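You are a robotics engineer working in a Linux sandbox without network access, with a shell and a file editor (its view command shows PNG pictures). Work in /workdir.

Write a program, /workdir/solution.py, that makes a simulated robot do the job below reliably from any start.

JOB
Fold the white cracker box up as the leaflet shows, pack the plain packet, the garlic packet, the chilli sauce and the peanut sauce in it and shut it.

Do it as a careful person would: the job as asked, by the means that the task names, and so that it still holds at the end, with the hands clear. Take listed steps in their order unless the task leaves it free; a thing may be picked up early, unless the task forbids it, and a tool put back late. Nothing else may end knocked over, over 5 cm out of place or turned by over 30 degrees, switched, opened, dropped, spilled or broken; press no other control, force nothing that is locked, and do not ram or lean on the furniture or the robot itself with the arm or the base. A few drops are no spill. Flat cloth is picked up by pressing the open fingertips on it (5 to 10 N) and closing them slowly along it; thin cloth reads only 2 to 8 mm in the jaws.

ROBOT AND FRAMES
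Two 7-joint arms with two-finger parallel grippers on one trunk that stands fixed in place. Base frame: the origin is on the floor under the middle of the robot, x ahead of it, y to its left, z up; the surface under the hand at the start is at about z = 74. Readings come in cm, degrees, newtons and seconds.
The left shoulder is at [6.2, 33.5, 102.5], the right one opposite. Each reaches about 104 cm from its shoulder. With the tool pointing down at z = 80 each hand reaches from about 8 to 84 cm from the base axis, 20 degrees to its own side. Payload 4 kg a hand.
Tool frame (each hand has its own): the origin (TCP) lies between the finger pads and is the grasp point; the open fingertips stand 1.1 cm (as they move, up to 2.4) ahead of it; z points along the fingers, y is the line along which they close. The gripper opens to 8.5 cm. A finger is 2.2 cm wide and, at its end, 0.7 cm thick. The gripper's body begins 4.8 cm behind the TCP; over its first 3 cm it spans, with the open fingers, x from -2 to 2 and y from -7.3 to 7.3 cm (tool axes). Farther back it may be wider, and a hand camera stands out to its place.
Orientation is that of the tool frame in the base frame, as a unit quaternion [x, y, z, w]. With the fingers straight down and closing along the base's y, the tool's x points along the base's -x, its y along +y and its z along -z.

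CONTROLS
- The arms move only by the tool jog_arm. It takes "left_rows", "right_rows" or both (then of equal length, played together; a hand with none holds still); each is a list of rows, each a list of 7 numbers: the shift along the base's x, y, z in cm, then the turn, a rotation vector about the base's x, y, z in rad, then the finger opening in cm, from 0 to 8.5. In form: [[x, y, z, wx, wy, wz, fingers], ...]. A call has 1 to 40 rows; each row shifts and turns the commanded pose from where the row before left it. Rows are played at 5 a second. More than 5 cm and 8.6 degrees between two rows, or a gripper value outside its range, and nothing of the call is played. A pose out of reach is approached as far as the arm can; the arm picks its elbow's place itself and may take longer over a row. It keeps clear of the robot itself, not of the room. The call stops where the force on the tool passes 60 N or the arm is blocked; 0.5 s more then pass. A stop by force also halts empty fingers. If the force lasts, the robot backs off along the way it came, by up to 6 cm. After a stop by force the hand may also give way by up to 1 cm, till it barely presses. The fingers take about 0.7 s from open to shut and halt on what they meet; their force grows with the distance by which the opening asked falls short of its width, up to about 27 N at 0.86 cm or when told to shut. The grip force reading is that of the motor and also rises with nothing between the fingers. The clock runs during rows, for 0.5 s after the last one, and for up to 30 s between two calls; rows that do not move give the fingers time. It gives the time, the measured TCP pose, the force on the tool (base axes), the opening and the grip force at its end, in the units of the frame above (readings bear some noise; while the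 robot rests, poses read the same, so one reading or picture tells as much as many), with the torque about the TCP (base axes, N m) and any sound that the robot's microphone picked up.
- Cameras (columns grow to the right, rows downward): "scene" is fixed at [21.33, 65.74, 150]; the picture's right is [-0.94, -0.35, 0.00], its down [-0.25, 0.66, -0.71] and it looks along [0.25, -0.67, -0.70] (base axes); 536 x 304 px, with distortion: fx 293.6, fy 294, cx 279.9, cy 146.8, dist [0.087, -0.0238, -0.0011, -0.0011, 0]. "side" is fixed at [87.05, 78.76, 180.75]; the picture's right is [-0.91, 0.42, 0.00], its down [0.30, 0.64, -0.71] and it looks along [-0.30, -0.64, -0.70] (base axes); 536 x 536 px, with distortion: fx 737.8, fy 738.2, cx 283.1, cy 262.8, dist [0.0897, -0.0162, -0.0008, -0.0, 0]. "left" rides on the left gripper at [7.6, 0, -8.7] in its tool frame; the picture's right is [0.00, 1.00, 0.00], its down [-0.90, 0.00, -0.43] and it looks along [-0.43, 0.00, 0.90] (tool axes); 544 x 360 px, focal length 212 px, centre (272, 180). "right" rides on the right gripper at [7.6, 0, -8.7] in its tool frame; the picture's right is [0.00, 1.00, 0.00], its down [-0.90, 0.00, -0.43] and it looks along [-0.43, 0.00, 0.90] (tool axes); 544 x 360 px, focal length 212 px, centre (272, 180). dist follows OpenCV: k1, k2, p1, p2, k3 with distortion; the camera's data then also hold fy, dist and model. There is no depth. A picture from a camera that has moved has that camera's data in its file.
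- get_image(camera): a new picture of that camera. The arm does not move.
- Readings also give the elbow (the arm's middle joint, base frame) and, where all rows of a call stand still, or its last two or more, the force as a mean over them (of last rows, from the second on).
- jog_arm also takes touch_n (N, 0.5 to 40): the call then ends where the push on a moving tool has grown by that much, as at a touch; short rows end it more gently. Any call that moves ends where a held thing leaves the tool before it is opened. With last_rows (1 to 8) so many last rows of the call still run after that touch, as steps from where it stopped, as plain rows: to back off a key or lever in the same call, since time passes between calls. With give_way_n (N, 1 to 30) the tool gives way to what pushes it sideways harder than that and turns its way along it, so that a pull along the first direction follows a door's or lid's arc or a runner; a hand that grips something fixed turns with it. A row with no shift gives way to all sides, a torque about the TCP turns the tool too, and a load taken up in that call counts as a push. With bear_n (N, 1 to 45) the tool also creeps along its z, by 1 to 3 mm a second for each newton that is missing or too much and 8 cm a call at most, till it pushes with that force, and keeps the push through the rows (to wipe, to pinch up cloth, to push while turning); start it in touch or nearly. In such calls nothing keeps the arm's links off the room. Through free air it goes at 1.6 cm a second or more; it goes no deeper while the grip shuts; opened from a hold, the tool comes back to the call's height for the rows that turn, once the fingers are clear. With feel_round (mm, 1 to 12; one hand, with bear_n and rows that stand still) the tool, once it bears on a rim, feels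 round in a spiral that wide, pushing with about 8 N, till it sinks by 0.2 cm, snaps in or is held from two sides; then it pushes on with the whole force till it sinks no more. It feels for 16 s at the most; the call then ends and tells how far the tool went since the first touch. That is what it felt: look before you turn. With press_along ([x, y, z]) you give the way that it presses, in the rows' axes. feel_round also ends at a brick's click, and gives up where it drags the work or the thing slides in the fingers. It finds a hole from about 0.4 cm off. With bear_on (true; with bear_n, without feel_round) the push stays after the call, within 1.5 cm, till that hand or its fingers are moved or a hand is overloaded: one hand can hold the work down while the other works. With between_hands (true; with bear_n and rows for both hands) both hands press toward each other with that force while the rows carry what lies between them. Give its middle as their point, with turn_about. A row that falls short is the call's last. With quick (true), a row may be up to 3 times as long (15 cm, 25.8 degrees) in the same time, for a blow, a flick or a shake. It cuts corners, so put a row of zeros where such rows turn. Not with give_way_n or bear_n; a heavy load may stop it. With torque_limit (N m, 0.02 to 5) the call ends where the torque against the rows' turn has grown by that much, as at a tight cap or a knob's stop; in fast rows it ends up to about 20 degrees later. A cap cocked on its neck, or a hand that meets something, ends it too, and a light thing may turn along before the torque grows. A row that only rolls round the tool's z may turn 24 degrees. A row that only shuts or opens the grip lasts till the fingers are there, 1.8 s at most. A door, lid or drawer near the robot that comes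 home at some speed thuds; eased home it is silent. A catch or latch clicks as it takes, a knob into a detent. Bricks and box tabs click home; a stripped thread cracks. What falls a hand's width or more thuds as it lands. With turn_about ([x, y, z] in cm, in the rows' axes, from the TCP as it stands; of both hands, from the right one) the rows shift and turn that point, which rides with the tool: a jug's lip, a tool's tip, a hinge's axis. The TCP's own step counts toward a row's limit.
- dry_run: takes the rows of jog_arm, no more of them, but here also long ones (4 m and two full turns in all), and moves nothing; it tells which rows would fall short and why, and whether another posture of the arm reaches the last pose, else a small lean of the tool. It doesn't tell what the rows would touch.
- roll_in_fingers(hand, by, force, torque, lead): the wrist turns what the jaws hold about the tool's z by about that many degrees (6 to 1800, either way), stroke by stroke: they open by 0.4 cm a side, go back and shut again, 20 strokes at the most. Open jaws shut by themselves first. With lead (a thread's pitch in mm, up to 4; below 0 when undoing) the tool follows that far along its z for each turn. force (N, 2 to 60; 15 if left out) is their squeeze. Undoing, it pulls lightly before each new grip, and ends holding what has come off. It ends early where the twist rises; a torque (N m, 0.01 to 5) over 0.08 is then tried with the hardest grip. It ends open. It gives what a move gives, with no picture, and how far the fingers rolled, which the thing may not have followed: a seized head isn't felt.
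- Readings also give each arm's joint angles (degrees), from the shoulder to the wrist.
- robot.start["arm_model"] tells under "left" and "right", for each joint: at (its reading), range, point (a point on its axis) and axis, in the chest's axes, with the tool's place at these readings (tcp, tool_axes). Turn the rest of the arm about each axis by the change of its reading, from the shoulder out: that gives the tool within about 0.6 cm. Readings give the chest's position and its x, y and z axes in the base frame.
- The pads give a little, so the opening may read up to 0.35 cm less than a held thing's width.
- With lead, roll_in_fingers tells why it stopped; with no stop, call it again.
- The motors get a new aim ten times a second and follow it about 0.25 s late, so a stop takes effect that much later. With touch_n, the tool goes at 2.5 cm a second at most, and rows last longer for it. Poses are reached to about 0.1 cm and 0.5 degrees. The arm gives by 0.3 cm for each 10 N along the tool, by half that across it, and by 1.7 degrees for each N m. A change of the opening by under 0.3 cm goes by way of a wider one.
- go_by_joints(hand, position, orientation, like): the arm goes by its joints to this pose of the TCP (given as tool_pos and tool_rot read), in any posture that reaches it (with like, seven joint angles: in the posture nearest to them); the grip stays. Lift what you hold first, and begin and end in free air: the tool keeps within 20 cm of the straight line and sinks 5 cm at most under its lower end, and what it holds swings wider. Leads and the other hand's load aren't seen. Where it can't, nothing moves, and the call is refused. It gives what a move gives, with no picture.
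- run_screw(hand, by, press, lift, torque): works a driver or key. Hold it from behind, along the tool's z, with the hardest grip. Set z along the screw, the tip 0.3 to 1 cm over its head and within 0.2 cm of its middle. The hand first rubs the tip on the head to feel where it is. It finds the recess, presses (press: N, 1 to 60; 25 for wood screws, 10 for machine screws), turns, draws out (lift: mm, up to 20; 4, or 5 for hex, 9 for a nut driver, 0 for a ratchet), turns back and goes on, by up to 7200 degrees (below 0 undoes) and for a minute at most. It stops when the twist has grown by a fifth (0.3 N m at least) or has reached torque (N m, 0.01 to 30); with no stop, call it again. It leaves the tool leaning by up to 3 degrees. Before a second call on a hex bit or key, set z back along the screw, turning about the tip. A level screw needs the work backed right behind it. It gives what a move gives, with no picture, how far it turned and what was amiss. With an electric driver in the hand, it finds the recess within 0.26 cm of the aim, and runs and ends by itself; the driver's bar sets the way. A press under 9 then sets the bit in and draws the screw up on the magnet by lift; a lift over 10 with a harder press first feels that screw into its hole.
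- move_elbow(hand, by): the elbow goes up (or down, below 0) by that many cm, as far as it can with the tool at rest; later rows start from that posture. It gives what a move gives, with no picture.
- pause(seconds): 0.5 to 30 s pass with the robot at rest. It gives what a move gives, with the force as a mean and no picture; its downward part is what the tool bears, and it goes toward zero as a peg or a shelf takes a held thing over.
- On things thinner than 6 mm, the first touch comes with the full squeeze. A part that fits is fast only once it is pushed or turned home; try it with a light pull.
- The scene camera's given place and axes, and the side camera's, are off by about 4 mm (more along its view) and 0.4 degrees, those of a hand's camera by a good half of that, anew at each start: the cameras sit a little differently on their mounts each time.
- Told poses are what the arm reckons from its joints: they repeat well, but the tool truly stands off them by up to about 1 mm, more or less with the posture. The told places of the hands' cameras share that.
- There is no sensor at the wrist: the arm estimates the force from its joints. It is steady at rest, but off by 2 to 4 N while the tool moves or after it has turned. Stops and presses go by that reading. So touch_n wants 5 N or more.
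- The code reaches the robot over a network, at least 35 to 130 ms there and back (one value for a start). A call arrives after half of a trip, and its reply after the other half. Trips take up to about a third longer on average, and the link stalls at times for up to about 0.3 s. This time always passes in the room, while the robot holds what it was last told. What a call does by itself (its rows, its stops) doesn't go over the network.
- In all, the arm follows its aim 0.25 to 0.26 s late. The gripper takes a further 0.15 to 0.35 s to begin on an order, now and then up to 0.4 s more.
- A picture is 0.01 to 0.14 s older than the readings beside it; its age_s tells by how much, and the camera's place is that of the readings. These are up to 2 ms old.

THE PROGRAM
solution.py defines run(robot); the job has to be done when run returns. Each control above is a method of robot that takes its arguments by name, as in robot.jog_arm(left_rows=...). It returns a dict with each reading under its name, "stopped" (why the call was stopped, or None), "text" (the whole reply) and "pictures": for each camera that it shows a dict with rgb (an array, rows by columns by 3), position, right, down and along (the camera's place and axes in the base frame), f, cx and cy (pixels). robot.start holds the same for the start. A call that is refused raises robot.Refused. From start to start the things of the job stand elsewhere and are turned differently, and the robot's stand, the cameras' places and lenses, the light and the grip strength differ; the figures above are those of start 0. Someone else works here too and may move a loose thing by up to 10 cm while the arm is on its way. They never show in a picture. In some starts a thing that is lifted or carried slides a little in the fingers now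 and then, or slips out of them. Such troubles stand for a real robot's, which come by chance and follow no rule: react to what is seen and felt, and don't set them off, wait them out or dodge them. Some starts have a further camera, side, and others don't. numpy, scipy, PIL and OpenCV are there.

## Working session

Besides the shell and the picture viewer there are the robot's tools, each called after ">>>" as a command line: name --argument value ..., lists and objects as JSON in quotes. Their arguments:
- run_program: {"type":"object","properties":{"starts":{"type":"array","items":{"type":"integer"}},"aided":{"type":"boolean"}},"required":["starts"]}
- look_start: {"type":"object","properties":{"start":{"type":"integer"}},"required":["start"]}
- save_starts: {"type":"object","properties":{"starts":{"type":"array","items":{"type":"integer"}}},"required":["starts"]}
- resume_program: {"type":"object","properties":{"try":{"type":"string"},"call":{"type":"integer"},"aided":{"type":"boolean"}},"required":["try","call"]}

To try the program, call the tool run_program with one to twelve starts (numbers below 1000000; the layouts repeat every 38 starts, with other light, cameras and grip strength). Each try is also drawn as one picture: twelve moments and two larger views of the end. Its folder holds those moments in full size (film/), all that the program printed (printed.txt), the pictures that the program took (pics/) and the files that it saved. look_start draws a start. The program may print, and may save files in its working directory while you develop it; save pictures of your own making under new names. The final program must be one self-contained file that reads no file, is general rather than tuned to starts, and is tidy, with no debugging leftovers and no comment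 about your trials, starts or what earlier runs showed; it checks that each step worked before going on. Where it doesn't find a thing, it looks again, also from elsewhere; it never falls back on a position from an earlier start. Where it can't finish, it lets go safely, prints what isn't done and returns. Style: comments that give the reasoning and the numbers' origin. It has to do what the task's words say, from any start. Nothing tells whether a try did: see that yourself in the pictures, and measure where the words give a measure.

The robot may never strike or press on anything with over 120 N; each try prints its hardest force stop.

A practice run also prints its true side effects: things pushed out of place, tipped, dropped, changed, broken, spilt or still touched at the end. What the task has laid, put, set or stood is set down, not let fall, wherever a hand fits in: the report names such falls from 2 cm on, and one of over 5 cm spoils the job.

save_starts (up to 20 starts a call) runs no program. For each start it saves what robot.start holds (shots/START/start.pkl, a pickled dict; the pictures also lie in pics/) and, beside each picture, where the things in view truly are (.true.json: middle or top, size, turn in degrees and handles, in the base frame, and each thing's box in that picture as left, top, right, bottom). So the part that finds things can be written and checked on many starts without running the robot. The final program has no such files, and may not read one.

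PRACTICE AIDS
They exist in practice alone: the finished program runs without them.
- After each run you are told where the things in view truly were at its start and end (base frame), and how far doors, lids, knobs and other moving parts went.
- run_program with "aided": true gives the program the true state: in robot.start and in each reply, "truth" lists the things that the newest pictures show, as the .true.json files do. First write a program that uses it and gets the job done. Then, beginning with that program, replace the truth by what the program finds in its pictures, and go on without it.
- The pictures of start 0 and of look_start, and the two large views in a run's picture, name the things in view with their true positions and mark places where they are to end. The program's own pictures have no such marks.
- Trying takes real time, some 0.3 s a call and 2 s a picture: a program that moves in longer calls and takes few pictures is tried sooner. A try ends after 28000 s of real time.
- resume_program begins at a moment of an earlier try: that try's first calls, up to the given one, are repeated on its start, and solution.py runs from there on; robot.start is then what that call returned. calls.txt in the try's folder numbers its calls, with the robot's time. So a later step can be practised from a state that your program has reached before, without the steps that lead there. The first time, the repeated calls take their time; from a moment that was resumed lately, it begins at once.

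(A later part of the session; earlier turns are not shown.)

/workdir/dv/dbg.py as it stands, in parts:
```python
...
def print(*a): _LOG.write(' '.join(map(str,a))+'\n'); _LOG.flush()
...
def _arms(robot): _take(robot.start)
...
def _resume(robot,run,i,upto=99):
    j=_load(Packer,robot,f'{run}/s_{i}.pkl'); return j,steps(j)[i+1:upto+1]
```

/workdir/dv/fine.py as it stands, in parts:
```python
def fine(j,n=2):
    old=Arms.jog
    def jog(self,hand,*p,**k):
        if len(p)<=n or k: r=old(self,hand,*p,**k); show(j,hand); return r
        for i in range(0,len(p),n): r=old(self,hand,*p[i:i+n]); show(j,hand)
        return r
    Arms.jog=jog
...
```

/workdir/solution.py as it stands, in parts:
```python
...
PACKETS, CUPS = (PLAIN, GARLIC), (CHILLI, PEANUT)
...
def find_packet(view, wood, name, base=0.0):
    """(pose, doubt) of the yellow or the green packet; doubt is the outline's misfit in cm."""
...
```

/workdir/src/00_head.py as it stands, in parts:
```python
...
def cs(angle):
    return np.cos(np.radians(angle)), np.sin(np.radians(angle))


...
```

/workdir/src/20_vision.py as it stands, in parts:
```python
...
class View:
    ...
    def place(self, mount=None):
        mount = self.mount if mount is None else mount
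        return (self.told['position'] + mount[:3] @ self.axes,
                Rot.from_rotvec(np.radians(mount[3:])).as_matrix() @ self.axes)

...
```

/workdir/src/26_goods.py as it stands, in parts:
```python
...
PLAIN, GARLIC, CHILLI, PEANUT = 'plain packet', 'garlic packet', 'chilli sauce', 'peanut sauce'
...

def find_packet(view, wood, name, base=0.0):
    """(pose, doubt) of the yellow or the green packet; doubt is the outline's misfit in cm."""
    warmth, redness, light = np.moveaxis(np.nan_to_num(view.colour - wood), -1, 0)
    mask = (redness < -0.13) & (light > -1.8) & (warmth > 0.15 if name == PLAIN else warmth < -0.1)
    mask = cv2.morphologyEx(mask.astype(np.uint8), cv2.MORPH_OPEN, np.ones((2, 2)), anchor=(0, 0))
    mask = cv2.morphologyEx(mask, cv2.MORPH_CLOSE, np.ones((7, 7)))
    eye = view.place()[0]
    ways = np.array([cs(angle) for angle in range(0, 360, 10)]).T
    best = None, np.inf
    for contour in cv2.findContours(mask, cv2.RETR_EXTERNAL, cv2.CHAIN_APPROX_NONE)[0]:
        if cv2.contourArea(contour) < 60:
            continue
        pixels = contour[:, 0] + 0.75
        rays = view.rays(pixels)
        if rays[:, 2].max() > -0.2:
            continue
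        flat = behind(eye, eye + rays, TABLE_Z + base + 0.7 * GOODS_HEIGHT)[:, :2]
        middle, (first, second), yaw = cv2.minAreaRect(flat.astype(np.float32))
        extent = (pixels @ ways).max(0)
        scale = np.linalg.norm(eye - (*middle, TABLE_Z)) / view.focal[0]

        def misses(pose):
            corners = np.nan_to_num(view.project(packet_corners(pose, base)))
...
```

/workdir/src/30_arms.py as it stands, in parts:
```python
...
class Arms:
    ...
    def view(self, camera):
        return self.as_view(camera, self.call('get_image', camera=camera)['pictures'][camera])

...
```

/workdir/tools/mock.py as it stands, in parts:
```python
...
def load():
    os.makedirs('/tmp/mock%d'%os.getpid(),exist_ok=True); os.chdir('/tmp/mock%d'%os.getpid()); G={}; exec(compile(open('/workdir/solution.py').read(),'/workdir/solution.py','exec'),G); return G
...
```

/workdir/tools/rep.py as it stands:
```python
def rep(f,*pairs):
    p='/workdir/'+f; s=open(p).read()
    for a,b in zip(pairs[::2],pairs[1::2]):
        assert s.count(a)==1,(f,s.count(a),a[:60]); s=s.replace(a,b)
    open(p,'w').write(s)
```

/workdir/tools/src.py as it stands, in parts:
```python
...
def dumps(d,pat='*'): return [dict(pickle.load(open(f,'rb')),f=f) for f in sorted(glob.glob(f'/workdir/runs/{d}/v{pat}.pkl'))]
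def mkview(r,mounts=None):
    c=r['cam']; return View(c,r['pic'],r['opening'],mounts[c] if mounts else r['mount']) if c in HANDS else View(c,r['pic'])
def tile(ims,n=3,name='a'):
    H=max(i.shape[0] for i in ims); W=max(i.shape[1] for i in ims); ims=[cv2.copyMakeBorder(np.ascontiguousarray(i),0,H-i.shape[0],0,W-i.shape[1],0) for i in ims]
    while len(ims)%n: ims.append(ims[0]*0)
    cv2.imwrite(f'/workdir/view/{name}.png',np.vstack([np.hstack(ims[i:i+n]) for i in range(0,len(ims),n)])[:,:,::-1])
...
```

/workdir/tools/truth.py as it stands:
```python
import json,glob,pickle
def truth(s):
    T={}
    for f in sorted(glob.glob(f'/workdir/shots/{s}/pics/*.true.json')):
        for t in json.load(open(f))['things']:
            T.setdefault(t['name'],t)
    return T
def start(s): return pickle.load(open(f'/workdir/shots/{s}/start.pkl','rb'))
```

```bash
cd /workdir && cat src/50_fold.py src/90_run.py; cat dv/dbg.py dv/zz.py dv/all.py; cat tools/src.py
```

```text
# ---------------------------------------------------------------------------------------
# Folding, in the leaflet's order.
# ---------------------------------------------------------------------------------------

SPRING_BACK = 0.6   # a crease comes to rest at this share of the angle it was held at for 5 s
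BENT_BACK = -42.0   # rest angle of an ear that met the floor while its side was folded over


class Folder(Bench):
    """Whatever is to stand up is first folded far over, and then left to spring back."""

    def lift_edge(self, hand, crease, outward, length, rot, force):
        """Raise a flat panel: a fingertip pushes on its edge, so that it stands up like a strut."""
        arms, start = self.arms, crease + outward * (length + FINGER_HALF + 0.7)
        arms.jog(hand, self.at(start + UP * 9, rot), self.at(start + UP * 0.6, rot))
        arms.jog(hand, self.at(start - UP * 0.05, rot), step=0.4)
        self.press(hand, force + self.attempt, -outward, still=5)
        foot = self.tip(hand) - outward * length
        arc = [foot + length * (outward * c + UP * s)
               for c, s in map(cs, range(3, 43, 3))]
        self.press(hand, force + self.attempt, -outward, *(self.at(point, rot) for point in arc))
        self.leave(hand, outward * 4.2 + UP)

    def fold_over(self, crease, outward, length, rot, to, radius, force):
        """Go under a raised panel, push it over and keep it there, by a force if one is given."""
        arms = self.arms

        def against_edge(angle):
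            c, s = cs(angle)
            return (crease + outward * (length * c + CARD / 2 * s + FINGER_HALF)
                    + UP * np.interp(angle, (40, 88), (0.6, radius)))

        def on_back(angle):
            c, s = cs(angle)
            return (crease + outward * (radius * c + CARD / 2 * s + FINGER_HALF)
                    + UP * (radius * s + CARD / 2 * (1 - c)))
        first = against_edge(0) + outward * 0.4
        path = [first + UP * min(8, self.tip('left')[2] - first[2]), first,
                *map(against_edge, np.arange(25, 91, 9)), *map(on_back, np.linspace(100, to, 8))]
        arms.jog('left', *(self.at(point, rot) for point in path))
        if force:
            c, s = cs(to)
            self.press('left', force, UP * c - outward * s, still=28)
        else:
            arms.wait(6)
        self.leave('left', UP * 2.5 + outward * 0.6)
        arms.jog('left', self.at(self.tip('left') + UP * 2 + outward * 1.5, rot),
                 self.at(crease + outward * 2 + UP * 7, rot))

    def stand_up(self, name, hold_y, lift_y, fold_y, length, lift, to, radius, force):
        """Fold a side, a wing or the flap. The right hand holds, the left one folds."""
        crease, outward = PANELS[name][1:3]
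        rot = upright(-np.abs(outward))
        lift_at, fold_at = crease + EY * lift_y, crease + EY * fold_y
        lookout = vec(lift_at[0] / 4, max(hold_y + 8, lift_at[1] - 3), 20)
        self.release()
        self.station('left', lookout, rot, then=[self.at(lift_at + outward * 7, rot),
                                                 self.at(fold_at - outward * 3, rot)])
        self.hold('right', 0, hold_y, outward)
        if self.attempt:
            self.look('left', name)
        if self.angles.get(name, 0) < 25:
            self.lift_edge('left', lift_at, outward, length, rot, lift)
        self.fold_over(fold_at, outward, length, rot, to, radius, force)
        ears = [other for other in PANELS if PANELS[other][0] == name]
        expected = {name: SPRING_BACK * to, **dict.fromkeys(ears, BENT_BACK)}
        self.angles.update(expected)
        self.station('left', lookout, rot)
        self.look('left', name)
        if self.angles[name] < 0.72 * expected[name]:
            self.angles.update(dict.fromkeys(ears, 0.0))
            raise Trouble('the panel does not stand up')

    def fold_side(self, s):
        self.stand_up(('side', s), hold_y=-2, lift_y=0, fold_y=4, length=SIDE_LEN, lift=21,
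                      to=160, radius=3.8, force=25)

    def fold_wing(self, s):
        self.stand_up(('wing', s), hold_y=15, lift_y=19, fold_y=24.5, length=WING_LEN, lift=21,
                      to=167, radius=3.2, force=12)
        # Seen from above, a change of this angle looks just like a shift of the box.
        self.angles['wing', s] = SPRING_BACK * 167
        self.springy.remove(('wing', s))

    def fold_flap(self):
        """The flap must rest a little short of square: its spring is what keeps the lid shut."""
        self.stand_up('flap', hold_y=14.5, lift_y=0, fold_y=0, length=FLAP_LEN, lift=23,
                      to=146, radius=3.2, force=None)

    def place_for_walls(self):
        """The near side is the handle to bring the far side and the front within easy reach."""
        spots = [(16.5, 0, 3), (16.5, 4, 3), (0, -20.5, 2.5), (21, -10, 1.5)]
        spots += [(s * 16.3, y, 2.2) for s in (NEAR, FAR) for y in (-10, 10)]
        reaches = [('left', 17, 0), ('left', 16.5, 10), ('left', -16.5, 10), ('left', 0, 19),
                   ('right', 16.5, -10), ('right', -16.5, -10), ('right', 0, -27)]
        self.drag('left', vec(-SIDE_X, 3, 2), -EY, self.best_place(spots, reaches, 51))

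    def place_for_lid(self):
        """The box slides into the room that its front has left, away from the racks."""
        spots = [(s * 15.5, y, 3) for s in (NEAR, FAR) for y in (19, 24.5)]
        spots += [(x, 39, 3) for x in (-7, 0, 7)] + [(0, -11, 2)]
        spots += [(s * 9, y, 3.5) for s in (NEAR, FAR) for y in (-8, 0)]
        reaches = [('left', 16, 19), ('left', -16, 21), ('left', -9, 34), ('right', 6, 4)]
        self.drag('right', vec(0, -7.8, 2), EX, self.best_place(spots, reaches, 44))

    def fold_ear(self, end, s):
        """Sweep an ear round its upright crease, 3.6 from it and low, where the side is stiff.

        The front ears go only so far that they still lie against the front wall afterwards.
        """
        name = end + ' ear', s
        hand, rot, to = ('left', upright(-EX), 155) if end == 'back' else ('right', upright(EX), 145)
        arms, outward, endward = self.arms, EX * s, EY * SIDE_OF[hand]
        crease = outward * SIDE_X + endward * EAR_Y
        lookout = endward * (9 - self.attempt) + outward * (3 + self.attempt) + UP * 20

        def on_back(angle):
            # The ear's tip passes over a slot in the floor: there the finger rises and, by
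            # friction, takes it up.
            c, s = cs(angle)
            along, inner = endward * c - outward * s, -endward * s - outward * c
            return (crease + 3.6 * along - inner * (CARD / 2 + np.abs(inner) @ (FINGER_HALF, 0.9, 0))
                    + UP * np.interp(angle, (50, 112, 140), (1.0, 2.8, 1.3)))
        if s == NEAR or self.attempt:
            self.release()
            self.station(hand, lookout, rot,
                         then=[self.at(endward * 10 + EX * x, rot) for x in (-16, 16)])
            self.hold(OTHER[hand], 0, -3 * SIDE_OF[hand])
        # Folding the side over has bent the ear outwards, so the finger starts far out.
        first, last = crease + outward * 6.6 + endward * 2.2 + UP, on_back(to)
        path = [first + UP * 7.8, first, *map(on_back, np.linspace(-30, to, 12))]
        arms.jog(hand, *(self.at(point, rot) for point in path))
        arms.wait(4.5)
        held = arms.force(hand)
        arms.jog(hand, self.at(last - outward * 1.5 + UP, rot),
                 self.at(last - outward * 2 + UP * 7.5, rot), still=3)
        self.angles[name] = SPRING_BACK * to
        if np.linalg.norm(held - arms.force(hand)) > 10:    # a free ear pushes back with about 2
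            raise Trouble('the ear has caught on something')
        self.station(hand, lookout, rot)
        if (ear_angle(self.look(hand), self.frame, self.angles, name) or 0) < 65:
            raise Trouble('the ear is not in')

    def lift_front(self, rot):
        """Lift the front by its edge, so that the outer one of its two top creases gives.

        That crease has to give first, or the inner wall would later come down on the ears. It
        bears only a little more than the inner one, and only while the push is light and flat:
        so the finger takes hold with 17 N, and its path lets that sink to 10 as the edge rises.
        """
        arms, inward = self.arms, self.frame.rot.apply(EY)
        start = EY * (TABS_Y - FINGER_HALF - 0.7)
        arms.jog('right', self.at(start + UP * 9, rot), self.at(start + UP * 0.6, rot))
        # The tip presses on the table: unless it is as low as the card's lower face, it rides off.
        arms.jog('right', self.at(start - UP * 0.25, rot), step=0.4, still=2)
        idle, shift = arms.force('right'), 1.3
        for _ in range(3):
            arms.jog('right', arms.aim['right'].moved(inward * shift), step=0.4, still=2)
            lack = 17 + (arms.force('right') - idle) @ inward
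            shift = min(lack / STIFFNESS[1], 1.0)
            if abs(lack) < 1.5:
                break
        foot = arms.aim['right']
        path = (0, 1.2), (0.1, 2.2), (0.22, 3.2), (0.5, 4.2), (1.2, 4.9), (2, 5.2)
        arms.jog('right', *(foot.moved(inward * y + UP * z) for y, z in path), step=0.35, still=5)

    def raise_front(self):
        """With the edge still on it, the finger slides under the front and takes it upright."""
        rot = upright(EY)

        def under(y, z, lean):
            return self.at((0, y, z), turn(EX, lean) * rot, offset=EX * FINGER_HALF)
        self.station('right', (0, -12, 20), upright(EX))
        self.hold('left', 0, 3, -EY)
        self.station('right', (0, -14, 18), rot, then=[under(-19, 1, 0), under(-15, 1, 20)])
        self.lift_front(rot)
        path = [under(-14.9, 4.2, 8), under(-14.4, 3.7, 18)]
        for angle in (38, 46, 54, 62, 70, 80, 90, 98):
            (c, s), radius = cs(angle), np.interp(angle, (40, 60), (7.2, 7.8))
            path.append(under(FRONT_Y - radius * c, CARD / 2 + radius * s,
                              np.interp(angle, (40, 90), (20, 0))))
        self.arms.jog('right', *path, under(-12, 8.5, 0), under(-16, 10, 0))
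        self.angles.update(front=38, top=20)
        self.station('right', (0, -19, 19), upright(EX),
                     then=[self.finger(-17, 5), self.finger(-4, 5, 32), self.finger(-5, 1)])
        self.look('right', 'front')
        if self.angles['front'] < 22:
            self.angles['top'] = 0
            raise Trouble('the front wall did not come up')

    def finger(self, y, z, lean=0.0, opening=0.0, back=0.0, x=0.0):
        """The right hand across the front wall, with the inner finger's pad or back at a point."""
        return self.at((x, y, z), turn(EX, lean) * upright(EX), opening, -EY * (opening / 2 + back))

    def tip_front(self):
        """Push the front upright and on, till the inner wall lies level under the fingertips."""
        finger = self.finger
        arc = [(FRONT_Y - 7.8 * c, CARD / 2 + 7.8 * s)
               for c, s in map(cs, (45, 55, 65, 75, 85, 95, 102))]
        self.arms.jog('right', *(finger(y, z, back=FINGER_BACK) for y, z in (
            (-19, 11), (-17, 5.6), *arc, (-5.5, 7.6), (-4.5, 7.0), (-3.8, 6.3), (-3.5, 5.7))))
        # The inner finger stays on the inner wall. The other one has to be out beyond the front
        # wall, however late the gripper is, before the hand leans and takes it down.
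        self.arms.jog('right', *(finger(-4.2, 5.8, 0, opening) for opening in np.arange(1, 12) / 2),
                      still=3)
        self.arms.jog('right', finger(-4.2, 5.7, 8, 5.6), finger(-4.1, 5.6, 16, 5.6),
                      finger(-4, 5.4, 24, 5.4))

    def catch_front(self):
        """A front that has sprung back is bent like a hook: the open hand goes round it."""
        def behind_wall(y, z, lean):
            return self.finger(*(vec(y, z) + 8.5 * vec(*cs(lean))), lean, 8.5)
        self.arms.jog('right', behind_wall(-12.8, 11, 10), still=4)
        self.arms.jog('right', behind_wall(-12.8, 2.2, 10), behind_wall(-8.5, 2.6, 10),
                      behind_wall(-8.3, 3.4, 30), step=1.0)
        self.arms.jog('right', self.finger(-3.6, 6.3, 32, 5.6), step=0.4, still=3)

    def roll_front(self):
        """Tip the inner wall down over the ears, between both pads."""
        def pinching(angle):
            (c, s), radius = cs(angle), np.interp(angle, (40, 90), (3.3, 2.9))
            inner = vec(-7.3 + radius * c + CARD / 2 * s, 4.9 - radius * s + CARD / 2 * c)
            span = inner - (-8.0, min(2.3, inner[1]))
            return self.finger(*inner, np.degrees(np.arctan2(span[1], span[0])), np.hypot(*span))
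        self.arms.jog('right', self.finger(-4, 5.1, 32, 5.1), still=1)
        for angles in ((8, 16, 24), (32, 40, 48), (56, 64, 72)):
            self.arms.jog('right', *map(pinching, angles))

    def seat_front(self, x):
        """Only a pinch close to the floor brings the tabs over their slots; a push sinks them."""
        arms, finger, rot = self.arms, self.finger, upright(EX)
        arms.jog('right', finger(-5, 1.8, 0, 3.3, x=x), finger(-5, 0.6, 0, 3.3, x=x), still=1)
        arms.jog('right', finger(-6.2, 0.55, 0, 2.1, x=x), still=2)
        # The tabs scrape over the floor till the creases have crept; a pull upwards eases them.
        for y, z in zip([-7.7] * 5 + [-8, -8.3, -8.3], [0.5, 0.5, 0.6, 0.75] + [0.9] * 4):
            arms.jog('right', finger(y, z, x=x), still=6)
            layers = arms.pose('right').opening / CARD
            if layers < 3.8:
                break
        arms.jog('right', arms.aim['right'].moved(opening=3), still=3)
        arms.jog('right', arms.aim['right'].moved(UP * 8.5))
        if layers < 2:
            raise Trouble('the fingers missed the inner wall')
        self.angles.update(front=50, top=56, inner=45)  # should it spring back
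        if layers > 5:
            raise Trouble('the inner wall has jammed')
        arms.jog('right', self.at((x, -7.7, 8), rot), self.at((x, -7.7, 5.8), rot), still=3)
        self.press('right', 30, DOWN, still=10)
        self.leave('right', UP * 4)

    def lock_front(self):
        """Roll the front wall over the ears till both its tabs have clicked into the floor."""
        arms = self.arms
        if self.attempt:
            self.station('right', (0, -19, 19), upright(EX))
            self.hold('left', 0, 3)
        else:
            arms.heard = ''
        if 'click' not in arms.heard:
            self.catch_front() if self.angles.get('inner') else self.tip_front()
            self.roll_front()
            self.seat_front(0)
        for x in (-TAB_X, TAB_X):
            if arms.heard.count('click') == 1:
                arms.jog('right', self.finger(-4.5, 8, 0, 5, x=x), self.finger(-4.5, 3, 0, 5, x=x))
                self.seat_front(x)
        if arms.heard.count('click') < 2:
            raise Trouble('the tabs did not click into their slots')
        locked = ['front', 'top', 'inner'] + [(name, s) for s in (NEAR, FAR)
                                              for name in ('side', 'front ear')]
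        self.angles.update(dict.fromkeys(locked, 90.0))
        self.springy -= set(locked)
        self.release()

    def raise_lid(self):
        """Bring the back wall up, with the lid, by the near wing; the front wall is held down."""
        arms, rot = self.arms, leaning('right', 28)

        def grip(angle, opening):
            # The pads keep the wing's inward lean. The wrist cannot follow the whole swing, so
            # the wing turns a little between them.
            along = turn(EX, angle) * turn(EY, 9) * turn(EX, -0.3 * angle - 24) * upright(-EY)
            return self.at((-8.75, *lid_point(angle, 0, 7.5, 2.9)), along, opening, DOWN)
        self.release()
        self.station('left', (-4, 24, 18), turn(EX, -24) * upright(-EY),
                     then=[grip(0, 0), grip(70, 0)])
        self.station('right', (2, -12, 18), rot)
        self.look('right')
        self.pin('right', 30 * DOWN, self.at((3, -7.9, WALL_TOP + 0.4), rot, offset=EX * FINGER_HALF))
        self.look('left')
        first = self.angles.get('back', 0)
        arms.jog('left', grip(first, 2.5).moved(UP * 6), grip(first, 2.5))
        arms.jog('left', grip(first, 0), still=3)
        arms.jog('left', *(grip(angle, 0) for angle in np.linspace(first, 70, 13)[1:]))
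        arms.wait(5)
        arms.jog('left', grip(70, 2.5), still=3)
        arms.jog('left', arms.aim['left'].moved(arms.aim['left'].rot.apply(DOWN) * 5 + UP * 3))
        self.angles['back'] = 24     # where the wall, with the lid on it, comes to rest
        self.release()
        self.station('left', (-2, 16, 28), upright(-EY))
        self.look('left', 'back')
        if self.angles['back'] < 15:
            raise Trouble('the back wall did not come up')

    def shut(self):
        """The left fingers push the lid up from behind and then down from above."""
        arms, rot, guide = self.arms, leaning('left', 25), leaning('right', 8)
        back = self.angles['back']

        def pushing(angle):
            return self.at((0, *lid_point(angle, 0, 12.5, -CARD / 2)), rot,
                           offset=-EX * FINGER_HALF)

        def closing(angle):
            return self.at((0, *lid_point(90, angle, 10, -CARD / 2)), rot,
                           offset=EX * np.interp(angle, (60, 70), (-FINGER_HALF, FINGER_HALF)))
        self.station('left', (-2, 27, 26), rot, then=[pushing(30), closing(90)])
        self.station('right', (0, -10, 22), guide)
        self.look('right')
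        # The finger that holds the front wall down stands a little proud of its inner face, so
        # that the flap slides down it into the box.
        self.pin('right', 25 * DOWN,
                 self.at((0, -7.15, WALL_TOP + 0.65), guide, offset=-EX * FINGER_HALF))
        end = vec(0, *lid_point(back - 5, 0, FLAP_Y - LID_Y))
        arms.jog('left', self.at(end + (0, 3, 6), rot), self.at(end + (0, 2.5, -1.5), rot),
                 *map(pushing, np.linspace(back - 10, 90, 9)))
        for angles in ((8, 16, 24, 32, 40, 48, 56), (60, 64, 68, 72, 76, 80)):
            arms.jog('left', *map(closing, angles))
        self.holding = None
        self.leave('right', UP * 2.5 - EY * 0.5)
        self.leave('right', UP * 3 - EY * 6)
        arms.jog('left', *map(closing, (83, 86, 88, 90, 92)))
        self.press('left', 20, DOWN, still=5)
        arms.wait(5)
        self.leave('left', UP * 3)
        self.angles.update(back=88, lid=92)
        self.springy -= {'back', 'flap'}
        self.park('left')
        self.station('right', (0, -10, 22), guide)
        arms.wait(5)
        self.look('right', 'lid')
        if self.angles['lid'] < 85:
            raise Trouble('the lid has sprung open')


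def steps(job):
    """(what it does, the method, its arguments), in the order of the leaflet and the job."""
    return [('find the blank', job.survey),
            ('fold the near side up', job.fold_side, NEAR),
            ('slide the blank within reach', job.place_for_walls),
            ('fold the far side up', job.fold_side, FAR),
            *((f'fold the {word} {end} ear in', job.fold_ear, end, s)
              for end in ('back', 'front') for word, s in (('near', NEAR), ('far', FAR))),
            ('raise the front wall', job.raise_front),
            ('roll the front wall over and lock it', job.lock_front),
            ('slide the box clear of the racks', job.place_for_lid),
            ('fold the far wing up', job.fold_wing, FAR),
            ('fold the near wing up', job.fold_wing, NEAR),
            ('fold the flap up', job.fold_flap),
            ('raise the back wall and the lid', job.raise_lid),
            *((f'pack the {name}', job.pack, name) for name in SLOTS),
            ('check the goods', job.check_goods),
            ('shut the lid', job.shut)]


def perform(job, todo):
    """Each step checks itself; one that fails is begun anew from a fresh look."""
    for index, (what, method, *arguments) in enumerate(todo):
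        for job.attempt in range(ATTEMPTS):
            try:
                method(*arguments)
                break
            except Trouble as trouble:
                print(f'Could not {what}: {trouble}.')
                job.back_off()
        else:
            print('Not done:', '; '.join(step[0] for step in todo[index:]) + '.')
            return
    print('The box is folded, packed and shut.')


def run(robot):
    job = Packer(robot)
    perform(job, steps(job))
import re as _re, pickle as _pk, builtins as _bi, time as _time
np.set_printoptions(precision=2, suppress=True, linewidth=200)
_LOG=open('log.txt','w')
def print(*a): _LOG.write(' '.join(map(str,a))+'\n'); _LOG.flush()
SHORT={'left side':'LS','right side':'RS','left front ear':'LFE','right front ear':'RFE','left back ear':'LBE','right back ear':'RBE','front wall':'FW','wall top':'WT','inner wall':'IW','back wall':'BW','lid':'LID','left lid wing':'LW','right lid wing':'RW','lid flap':'FL'}
MINE={('side',-1):'LS',('side',1):'RS',('front ear',-1):'LFE',('front ear',1):'RFE',('back ear',-1):'LBE',('back ear',1):'RBE','front':'FW','top':'WT','inner':'IW','back':'BW','lid':'LID',('wing',-1):'LW',('wing',1):'RW','flap':'FL'}
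_D=dict(T={},new={},seen={},n=0,job=None,depth=0)
_call=Arms.call
def _take(r):
    if r.get('truth'):
        tr=r['truth']; tr=tr['things'] if isinstance(tr,dict) else tr
        _D['new']={t['name'].replace('white cracker box ',''):t for t in tr}; _D['T'].update(_D['new'])
def _dcall(self,name,**a):
    try: r=_call(self,name,**a)
    except Trouble as e: print('  REFUSED',name,str(e)[:250]); raise
    _D['n']+=1
    for l in r.get('text','').split('\n'):
        if l and not _re.match(r'(left|right)_|chest|time|(left|right) joints allow|taken|stops so far',l): print('  TEXT',_D['n'],l[:110],*[_f(self.force(h),0) for h in HANDS if 'stop' in l])
    _take(r)
    if name=='get_image':
        c=a['camera']; p=r['pictures'][c]; j=_D['job']
        _pk.dump(dict(cam=c,pic=p,truth=_D['new'],T=_D['T'],opening=self.state.get(c+'_opening'),mount=self.mount.get(c),joints={h:self.state[h+'_joint angles'] for h in HANDS},frame=j and j.frame and j.frame.pose,angles=j and j.angles,springy=j and j.springy),open('v%03d_%s.pkl'%(_D['n'],c),'wb'))
    return r
Arms.call=_dcall
def _truepose(T=None):
    T=T or _D['new']; b=T.get('white cracker box')
    if not b: return None
    p={k:np.array(v['pivot'][:2]) for k,v in T.items() if 'pivot' in v}; yaw=b['yaw']
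    for a,c,o in(('left side','right side',0),('front wall','back wall',90)):
        if a in p and c in p: d=p[c]-p[a]; yaw=np.clip(np.degrees(np.arctan2(d[1],d[0]))-o,b['yaw']-.5,b['yaw']+.5); break
    return vec(*b['centre'][:2],yaw)
def _changes():
    t=_D['new']; out=[]
    for k,v in SHORT.items():
        if k in t and abs(t[k]['now']-_D['seen'].get(k,0))>2.5: _D['seen'][k]=t[k]['now']; out.append(f"{v}={t[k]['now']:.0f}")
    return ' '.join(out)
_f=lambda v,n=1:','.join(f'{x:.{n}f}' for x in v)
def _err(j):
    p=_truepose()
    return '' if p is None or j.frame is None else 'e(%s)'%_f(j.frame.pose-p)
def _trace(cls,name,show):
    old=getattr(cls,name)
    def new(self,*a,**k):
        _D['job']=self
        try: r=old(self,*a,**k)
        except Trouble as e: raise
        s=show(self,r,*a,**k)
        if s is not None: print(f"{_D['n']} {name}",s,_changes())
        return r
    setattr(cls,name,new)
_fit=fit_box
def fit_box(*a,**k): r=_fit(*a,**k); _D['fit']=r[2:]; return r
def _hand(j,h): return f"{h[0]}({_f(j.tip(h))}) F({_f(j.frame.rot.inv().apply(j.arms.force(h)),0)})"
_trace(Bench,'look',lambda j,r,h,*c: f"{h[0]} {_err(j)} {_D['fit'][0]}/{_D['fit'][1]} "+' '.join(f"{MINE[n]}~{j.angles[n]:.0f}" for n in c))
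_trace(Bench,'survey',lambda j,r: f"t={j.arms.state['time']:.0f} {_f(j.frame.pose)} {_err(j)} table {_f(j.table.frame.pose)} goods {len(j.goods)}")
_trace(Bench,'best_place',lambda j,r,*a: f"{_f(j.frame.pose,0)} -> {_f(r.pose,0)}")
_trace(Bench,'pin',lambda j,r,h,*a: _hand(j,h))
_ea=ear_angle
def ear_angle(*a): r=_ea(*a); print('  ear~',r); return r
for _n in 'lift_edge lift_front fold_over tip_front catch_front roll_front seat_front'.split(): _trace(Folder,_n,lambda j,r,*a,**k:_err(j))
def _save(j,tag):
    _pk.dump(dict(frame=j.frame.pose,angles=j.angles,springy=j.springy,holding=j.holding,goods=j.goods,wall=0,table=dict(vars(j.table),frame=j.table.frame.pose),mount=j.arms.mount,aim={h:(p.position,p.rot.as_quat(),p.opening) for h,p in j.arms.aim.items()},model=j.arms.robot.start['arm_model'],n=_D['n']),open(f's_{tag}.pkl','wb'))
def _load(cls,robot,path):
    S=_pk.load(open('/workdir/runs/'+path,'rb')); robot.start['arm_model']=S['model']; j=cls(robot); _D['job']=j; _D['n']=S['n']
    j.frame=Frame(*S['frame']); j.angles=S['angles']; j.springy=S['springy']; j.holding=S['holding']; vars(j.table).update(S['table']); j.arms.mount=S['mount']; j.arms.wall=j.table.frame=Frame(*j.table.frame); j.goods=S['goods']
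    j.arms.aim={h:Pose(p,Rot.from_quat(q),g) for h,(p,q,g) in S['aim'].items()}; return j
def _arms(robot): _take(robot.start)
def _gerr(j,n):
    t=_D['new'].get(n)
    if not t or n not in j.goods: return f'{n[:2]}?'
    g=j.goods[n]; tp=_truepose(_D['T']); L=Frame(*tp).local(np.array(t['centre']))
    return f"{n[:2]} err({_f(g[:2]-t['centre'][:2])}"+(f",{wrap(g[2]-t['yaw'],180):.0f}" if n in PACKETS else '')+f") true in box({_f(L)}"+(f",{wrap(t['yaw']-tp[2],180):.0f}" if n in PACKETS else '')+")"
_trace(Packer,'notice',lambda j,r,v,n: f"{r} {_gerr(j,n)}")
_trace(Packer,'plan_grip',lambda j,r,n: f"{n} z({_f(r[0].apply(UP),2)}) cam({_f(r[0].apply(EX),1)}) down({_f(r[1].apply(EX),1)})")
_trace(Packer,'pick',lambda j,r,n: f"g={j.arms.pose('right').opening:.2f} {j.arms.state['right_grip_force']:.0f}N")
_trace(Packer,'carry',lambda j,r,n,d: f"g={j.arms.pose('right').opening:.2f} {_gerr(j,n)[-28:]}")
_trace(Packer,'set_down',lambda j,r,n,d: f"{_err(j)}")

_steps=steps
def steps(j):
    _D['job']=j
    def wrapped(i,m):
        def f(*a):
            try: m(*a)
            except Trouble: print(_D['n'],'FAIL',i,_err(j),_changes()); raise
            print(f"{_D['n']} == {i} {m.__name__ if m.__name__!='new' else 'survey'} t={j.arms.state['time']:.0f}",_err(j),_changes()); _save(j,i)
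        return f
    return [(w,wrapped(i,m),*a) for i,(w,m,*a) in enumerate(_steps(j))]
def _resume(robot,run,i,upto=99):
    j=_load(Packer,robot,f'{run}/s_{i}.pkl'); return j,steps(j)[i+1:upto+1]
_run=run
def run(robot):
    import traceback
    try: _arms(robot); _run(robot)
    except Trouble as e: print('GAVE UP',str(e)[:100])
    except Exception: print('CRASH',traceback.format_exc()[-900:])
_run0=run
def run(robot):
    _run0(robot); j=_D['job']; j.arms.wait(20); print('wait',_D['new'].get('lid',{}).get('now'))
import glob,sys
sys.path.insert(0,'/workdir/tools')
exec(''.join(open(f).read() for f in sorted(glob.glob('/workdir/src/*.py'))))
from truth import truth,start
np.set_printoptions(precision=2,suppress=True,linewidth=200)
def truepose(T):
    b=T['white cracker box']; p={k.replace('white cracker box ',''):np.array(v['pivot'][:2]) for k,v in T.items() if 'pivot' in v}
    yaw=b['yaw']
    if 'inner wall' in p and 'lid' in p: d=p['lid']-p['inner wall']; yaw=np.degrees(np.arctan2(d[1],d[0]))-90
    return vec(*b['centre'][:2],yaw)
import pickle
def dumps(d,pat='*'): return [dict(pickle.load(open(f,'rb')),f=f) for f in sorted(glob.glob(f'/workdir/runs/{d}/v{pat}.pkl'))]
def mkview(r,mounts=None):
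    c=r['cam']; return View(c,r['pic'],r['opening'],mounts[c] if mounts else r['mount']) if c in HANDS else View(c,r['pic'])
def tile(ims,n=3,name='a'):
    H=max(i.shape[0] for i in ims); W=max(i.shape[1] for i in ims); ims=[cv2.copyMakeBorder(np.ascontiguousarray(i),0,H-i.shape[0],0,W-i.shape[1],0) for i in ims]
    while len(ims)%n: ims.append(ims[0]*0)
    cv2.imwrite(f'/workdir/view/{name}.png',np.vstack([np.hstack(ims[i:i+n]) for i in range(0,len(ims),n)])[:,:,::-1])
def overlay(v,frame,angles,reach=3):
    im=v.told['rgb'].copy(); im[np.isnan(v.colour[...,0])]//=2
    i,f,px,n,found,seen=card_edges(v,card_faces(frame,angles),reach)
    for p,a,b in zip(px,found,seen):
        if b: cv2.circle(im,tuple(map(int,p)),1,(0,255,0) if a else (255,0,0),-1)
    return im
```

```bash
cd /workdir && export OMP_NUM_THREADS=1 OPENBLAS_NUM_THREADS=1 && cat tools/t12.py; python3 tools/t11.py 058; ls runs | tail -30; cat tools/sm.py
```

```text
from src import *
import re
ims=[]
for d in ('058_start10','058_start14'):
    L=open(f'/workdir/runs/{d}/log.txt').read(); n=int(re.search(r'(\d+) notice False',L)[1])
    wood=pickle.load(open(f'/workdir/runs/{d}/s_0.pkl','rb'))['table']['colour']['right']
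    r=dumps(d,'%03d_*'%n)[0]; v=mkview(r); ims.append(v.told['rgb'].copy()); print(find_packet(v,wood,GARLIC))
    w,rd,l=np.moveaxis(np.nan_to_num(v.colour-wood),-1,0); m=(rd<-.13)&(l>-1.8)&(w<-.1); ims.append(np.dstack([m*255,(rd<-.13)*255,np.isnan(v.colour[...,0])*128]).astype(np.uint8))
    print(np.percentile(np.c_[w[rd<-.2],rd[rd<-.2],l[rd<-.2]],(5,25,50,75,95),axis=0).T)
tile(ims,2)
packet table 101 missed 10 err [0.24 0.42 0.7 ] score [0.05 0.08 0.15] ['start10/333ga:nan', 'start10/349ga:nan', 'start10/365ga:nan', 'start10/381ga:nan', 'start14/312ga:nan', 'start14/328ga:nan', 'start14/344ga:nan', 'start14/360ga:nan', 'start14/376ga:nan']
packet box 79 missed 9 err [0.35 0.66 0.76] score [0.1  0.12 0.22] ['start15/331pl:nan', 'start16/337ga:0.8', 'start19/319pl:nan', 'start19/321pl:nan', 'start19/323pl:nan', 'start19/323ga:nan', 'start19/337pl:nan', 'start19/337ga:nan', 'start19/339pl:nan']
cup table 128 missed 0 err [0.19 0.38 0.56] score [0.38 0.5  0.77] []
cup box 24 missed 1 err [0.17 0.28 0.35] score [0.77 0.78 1.11] ['start19/359pe:nan']
052_start6
052_start7
052_start8
052_start9
053_start3
054_start11
054_start14
054_start2
054_start3
054_start6
054_start9
055_start6
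056_start6
057_start6
058_start10
058_start12
058_start14
058_start15
058_start16
058_start19
058_start2
058_start23
058_start3
058_start7
058_start8
058_start9
059_start9
060_start9
061_start7
062_start9
"""compact summary of runs: python3 tools/sm.py 051 [-v]"""
import sys,glob,re,os
for pre in [a for a in sys.argv[1:] if a[0]!='-']:
  for d in sorted(glob.glob(f'/workdir/runs/{pre}*'),key=lambda d:(d.split('_start')[0],int(d.split('_start')[1]))):
    f=d+'/log.txt'
    if not os.path.exists(f): print(os.path.basename(d),'|',open(d+'/printed.txt').read()[-600:].replace('\n',' | ')); continue
    L=open(f).read().split('\n'); done=[l for l in L if ' == ' in l]
    ang={}
    for l in L:
        for k,v in re.findall(r'\b([A-Z]{2,3})=(-?\d+)',l): ang[k]=v
    print(os.path.basename(d),'last:',' '.join(done[-1].split()[:5]) if done else None,'|',' '.join(f'{k}{v}' for k,v in ang.items() if k in('LS','RS','FW','IW','BW','LID','LW','RW','FL')),'|',[l for l in L if l.startswith('wait')])
    for l in L:
        if re.search(r'FAIL|Could not|CRASH|GAVE|Not done|Error|REFUSED|File "',l) or ('TEXT' in l and re.search('stop|thud|short',l)): print('   ',l.strip()[:150])
```

```bash
cd /workdir && export OMP_NUM_THREADS=1 OPENBLAS_NUM_THREADS=1 && cat > tools/t12.py <<'E'
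from src import *
ims=[]
for d,n in (('058_start10',333),('058_start14',312),('058_start15',331),('058_start19',319),('058_start19',323),('058_start19',337)):
    wood=pickle.load(open(f'/workdir/runs/{d}/s_0.pkl','rb'))['table']['colour']['right']
    r=dumps(d,'%03d_*'%n)[0]; v=mkview(r); im=v.told['rgb'].copy()
    print(d,n,[find_packet(v,wood,g,b)[1] for g in PACKETS for b in (0,)])
    w,rd,l=np.moveaxis(np.nan_to_num(v.colour-wood),-1,0); 
    m=np.dstack([((rd<-.13)&(l>-1.8)&(w>.15))*255,((rd<-.13)&(l>-1.8)&(w<-.1))*255,(rd<-.06)*160]).astype(np.uint8)
    ims+=[im[20:300,90:450],m[20:300,90:450]]
tile(ims,4)
E
python3 tools/t12.py
```

```text
058_start10 333 [inf, np.float64(0.6174853924575412)]
058_start14 312 [inf, np.float64(0.8764907022627041)]
058_start15 331 [np.float64(0.6237088799168221), np.float64(0.6414103294048139)]
058_start19 319 [np.float64(0.8139250769080288), np.float64(0.6380263864081117)]
058_start19 323 [np.float64(1.0346627393566252), np.float64(0.6817665526667596)]
058_start19 337 [np.float64(1.1702256837382266), np.float64(0.6841285296518812)]
```

View /workdir/view/a.png

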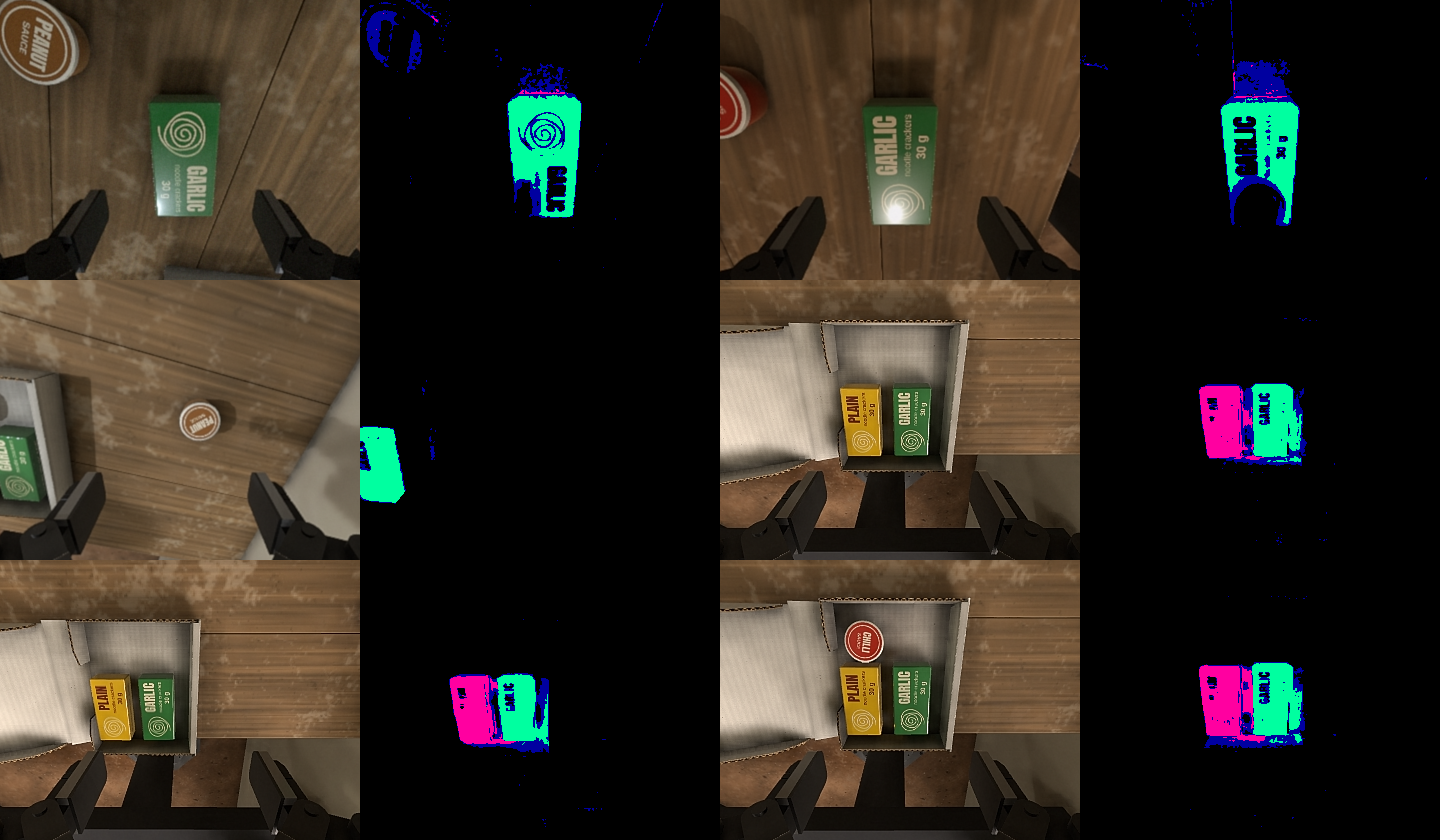

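```bash
cd /workdir && export OMP_NUM_THREADS=1 OPENBLAS_NUM_THREADS=1 && cat > /tmp/p.py <<'E'
import sys; sys.path.insert(0,'tools')
from rep import rep
rep('src/26_goods.py','''def find_packet(view, wood, name, base=0.0):
    """(pose, doubt) of the yellow or the green packet; doubt is the outline's misfit in cm."""
    warmth, redness, light = np.moveaxis(np.nan_to_num(view.colour - wood), -1, 0)
    mask = (redness < -0.13) & (light > -1.8) & (warmth > 0.15 if name == PLAIN else warmth < -0.1)
    mask = cv2.morphologyEx(mask.astype(np.uint8), cv2.MORPH_OPEN, np.ones((2, 2)), anchor=(0, 0))
    mask = cv2.morphologyEx(mask, cv2.MORPH_CLOSE, np.ones((7, 7)))
    eye = view.place()[0]
    ways = np.array([cs(angle) for angle in range(0, 360, 10)]).T
    best = None, np.inf
    for contour in cv2.findContours(mask, cv2.RETR_EXTERNAL, cv2.CHAIN_APPROX_NONE)[0]:
        if cv2.contourArea(contour) < 60:
            continue
        pixels = contour[:, 0] + 0.75
        rays = view.rays(pixels)
''','''def patches(view, wood, name):
    """Outlines, in pixels, of what may be the yellow or the green packet.

    Shadows beside a packet take on its colour, and glare bleaches it, so no one threshold does.
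    """
    warmth, redness, light = np.moveaxis(np.nan_to_num(view.colour - wood), -1, 0)
    hue = (light > -1.8) & (warmth > 0.15 if name == PLAIN else warmth < -0.1)
    plain, strong = hue & (redness < -0.13), hue & (redness < -0.24)
    glare = (light > 0.45) | (warmth < -0.35) & (light > -0.3)
    for mask in (plain, strong, plain | glare):
        mask = cv2.morphologyEx(mask.astype(np.uint8), cv2.MORPH_OPEN, np.ones((2, 2)),
                                anchor=(0, 0))
        mask = cv2.morphologyEx(mask, cv2.MORPH_CLOSE, np.ones((7, 7)))
        for contour in cv2.findContours(mask, cv2.RETR_EXTERNAL, cv2.CHAIN_APPROX_NONE)[0]:
            inside = cv2.fillPoly(np.zeros_like(mask), [contour], 1) > 0
            if inside.sum() > 70 and plain[inside].mean() > 0.4:
                yield contour[:, 0] + 0.75


def find_packet(view, wood, name, base=0.0):
    """(pose, doubt) of a packet; doubt is the misfit of its outline in cm."""
    eye = view.place()[0]
    ways = np.array([cs(angle) for angle in range(0, 360, 10)]).T
    best = None, np.inf
    for pixels in patches(view, wood, name):
        rays = view.rays(pixels)
''')
E
python3 /tmp/p.py; python3 tools/t11.py 058; python3 tools/t11.py 050 051 052 053 054
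```

```text
packet table 101 missed 0 err [0.23 0.42 0.7 ] score [0.05 0.08 0.15] []
packet box 79 missed 1 err [0.34 0.66 0.76] score [0.1  0.12 0.22] ['start15/331pl:nan', 'start16/337ga:0.8', 'start19/323pl:0.7']
cup table 128 missed 0 err [0.19 0.38 0.56] score [0.38 0.5  0.77] []
cup box 24 missed 1 err [0.17 0.28 0.35] score [0.77 0.78 1.11] ['start19/359pe:nan']
packet table 99 missed 1 err [0.2  0.43 0.48] score [0.03 0.07 0.14] ['start11/341ga:nan']
packet box 204 missed 3 err [0.41 0.67 0.79] score [0.1  0.14 0.23] ['start4/322pl:nan', 'start4/339pl:nan', 'start4/362pl:nan', 'start7/355pl:0.8', 'start2/344pl:0.8', 'start2/346pl:0.7', 'start2/360pl:0.7', 'start2/362pl:0.7', 'start2/380pl:0.8']
cup table 211 missed 0 err [0.24 0.57 1.2 ] score [0.29 0.39 0.78] ['start4/337ch:0.7', 'start4/372pe:1.2', 'start2/290ch:1.0']
cup box 47 missed 2 err [0.18 0.29 0.37] score [0.78 0.84 1.15] ['start13/306ch:nan', 'start4/365ch:nan']
```

```bash
cd /workdir && grep -B4 -A8 "caught" runs/058_start*/log.txt | cut -c1-170 | grep -v "changed by as much" | head -90; cat dv/fine.py
```

```text
runs/058_start14/log.txt-115 look l e(-0.1,0.0,0.2) 94/151  
runs/058_start14/log.txt-119 pin l(0.0,3.0,0.8) F(-1,7,38) 
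runs/058_start14/log.txt-120 look r e(-0.1,0.1,0.1) 105/150  
runs/058_start14/log.txt-123 FAIL 6 e(-0.1,0.1,0.1) LFE=84
runs/058_start14/log.txt:Could not fold the near front ear in: the ear has caught on something.
runs/058_start14/log.txt-132 look l e(-0.1,0.0,0.1) 94/136  
runs/058_start14/log.txt-137 pin l(-0.0,3.0,0.8) F(-2,4,39) 
runs/058_start14/log.txt-138 look r e(-0.1,0.1,0.0) 100/135  
runs/058_start14/log.txt-144 look r e(-0.1,0.1,0.0) 99/133  
runs/058_start14/log.txt-  ear~ 83.0
runs/058_start14/log.txt-144 == 6 fold_ear t=270 e(-0.1,0.1,0.0) 
runs/058_start14/log.txt-150 look r e(-0.1,0.1,0.0) 86/146  RFE=82
runs/058_start14/log.txt-  ear~ 77.0
--
runs/058_start15/log.txt-107 look l e(-0.0,-0.1,-0.0) 99/154  
runs/058_start15/log.txt-112 pin l(0.0,2.9,0.8) F(8,1,41) 
runs/058_start15/log.txt-113 look r e(0.0,-0.0,0.0) 99/152  
runs/058_start15/log.txt-116 FAIL 6 e(0.0,-0.0,0.0) LFE=82
runs/058_start15/log.txt:Could not fold the near front ear in: the ear has caught on something.
runs/058_start15/log.txt-125 look l e(0.1,-0.1,0.3) 89/133  
runs/058_start15/log.txt-129 pin l(0.0,3.0,0.8) F(8,1,41) 
runs/058_start15/log.txt-130 look r e(0.1,-0.1,-0.1) 104/139  
runs/058_start15/log.txt-137 look r e(0.1,-0.1,-0.2) 90/137  
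runs/058_start15/log.txt-  ear~ 80.0
runs/058_start15/log.txt-137 == 6 fold_ear t=293 e(0.1,-0.1,-0.2) 
runs/058_start15/log.txt-143 look r e(0.1,0.0,0.0) 80/146  RFE=83
runs/058_start15/log.txt-  ear~ 80.0
--
runs/058_start16/log.txt-110 look l e(0.0,0.1,0.2) 76/145  
runs/058_start16/log.txt-114 pin l(0.1,2.9,0.8) F(-1,4,38) 
runs/058_start16/log.txt-115 look r e(-0.0,-0.2,0.3) 94/152  
runs/058_start16/log.txt-118 FAIL 6 e(-0.0,-0.2,0.3) LFE=83
runs/058_start16/log.txt:Could not fold the near front ear in: the ear has caught on something.
runs/058_start16/log.txt-127 look l e(0.1,0.0,-0.1) 78/133  
runs/058_start16/log.txt-132 pin l(0.1,3.0,0.8) F(1,2,41) 
runs/058_start16/log.txt-133 look r e(0.0,-0.1,0.5) 96/138  
runs/058_start16/log.txt-139 look r e(0.0,-0.2,0.6) 93/136  
runs/058_start16/log.txt-  ear~ 81.5
runs/058_start16/log.txt-139 == 6 fold_ear t=271 e(0.0,-0.2,0.6) 
runs/058_start16/log.txt-145 look r e(0.1,-0.2,0.4) 96/149  RFE=82
runs/058_start16/log.txt-  ear~ 80.0
--
runs/058_start3/log.txt-110 look l e(-0.1,0.2,0.3) 93/155  
runs/058_start3/log.txt-115 pin l(-0.0,2.9,0.8) F(0,-4,44) 
runs/058_start3/log.txt-116 look r e(-0.2,0.0,0.3) 90/150  
runs/058_start3/log.txt-119 FAIL 6 e(-0.2,0.0,0.3) LFE=84
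runs/058_start3/log.txt:Could not fold the near front ear in: the ear has caught on something.
runs/058_start3/log.txt-127 look l e(-0.1,0.2,0.2) 90/134  
runs/058_start3/log.txt-132 pin l(0.0,2.9,0.8) F(1,-4,44) 
runs/058_start3/log.txt-133 look r e(-0.2,0.0,0.3) 88/135  
runs/058_start3/log.txt-139 look r e(-0.2,0.0,0.2) 66/113  
runs/058_start3/log.txt-  ear~ 83.0
runs/058_start3/log.txt-139 == 6 fold_ear t=268 e(-0.2,0.0,0.2) 
runs/058_start3/log.txt-145 look r e(-0.2,0.0,0.5) 78/147  RFE=81
runs/058_start3/log.txt-  ear~ 80.0
--
runs/058_start8/log.txt-108 look l e(-0.0,0.1,0.1) 130/152  
runs/058_start8/log.txt-113 pin l(0.1,3.0,0.7) F(-0,3,47) 
runs/058_start8/log.txt-114 look r e(-0.1,-0.1,0.3) 105/150  
runs/058_start8/log.txt-117 FAIL 6 e(-0.1,-0.1,0.3) LFE=84
runs/058_start8/log.txt:Could not fold the near front ear in: the ear has caught on something.
runs/058_start8/log.txt-125 look l e(0.1,-0.0,0.1) 113/132  
runs/058_start8/log.txt-129 pin l(0.0,3.0,0.8) F(0,2,43) 
runs/058_start8/log.txt-130 look r e(-0.1,-0.1,0.4) 103/134  
runs/058_start8/log.txt-136 look r e(-0.1,-0.1,0.3) 98/135  
runs/058_start8/log.txt-  ear~ 83.0
runs/058_start8/log.txt-136 == 6 fold_ear t=271 e(-0.1,-0.1,0.3) 
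runs/058_start8/log.txt-142 look r e(-0.1,-0.1,0.3) 82/147  RFE=81
runs/058_start8/log.txt-  ear~ 80.0
def fine(j,n=2):
    old=Arms.jog
    def jog(self,hand,*p,**k):
        if len(p)<=n or k: r=old(self,hand,*p,**k); show(j,hand); return r
        for i in range(0,len(p),n): r=old(self,hand,*p[i:i+n]); show(j,hand)
        return r
    Arms.jog=jog
def show(j,hand): print('  ',_hand(j,hand),f"g{j.arms.pose(hand).opening:.1f}",'oF',_f(j.frame.rot.inv().apply(j.arms.force(HANDS[hand=='left'])),0),_err(j),'tilt',_D['new'].get('white cracker box',{}).get('tilt'),_changes())
```

```bash
cd /workdir && grep " == [45] " runs/058_start14/log.txt; cat > dv/e1.py <<'E'
def run(robot):
    _arms(robot); j,st=_resume(robot,'058_start14',5,6)
    oh=j.hold
    def hold(*a,**k): oh(*a,**k); fine(j,2)
    j.hold=hold
    try: st[0][1](*st[0][2:])
    except Trouble as e: print(e)
E
./build fine.py e1.py; cat build
```

```text
102 == 4 fold_ear t=183 e(-0.1,0.0,-0.0) 
108 == 5 fold_ear t=197 e(-0.0,-0.0,-0.0) 
#!/bin/bash
cd /workdir; if [ $# = 0 ]; then cat src/*.py > solution.py; else cat src/*.py dv/dbg.py "${@/#/dv/}" dv/zz.py > solution.py; fi; python3 -m py_compile solution.py
```

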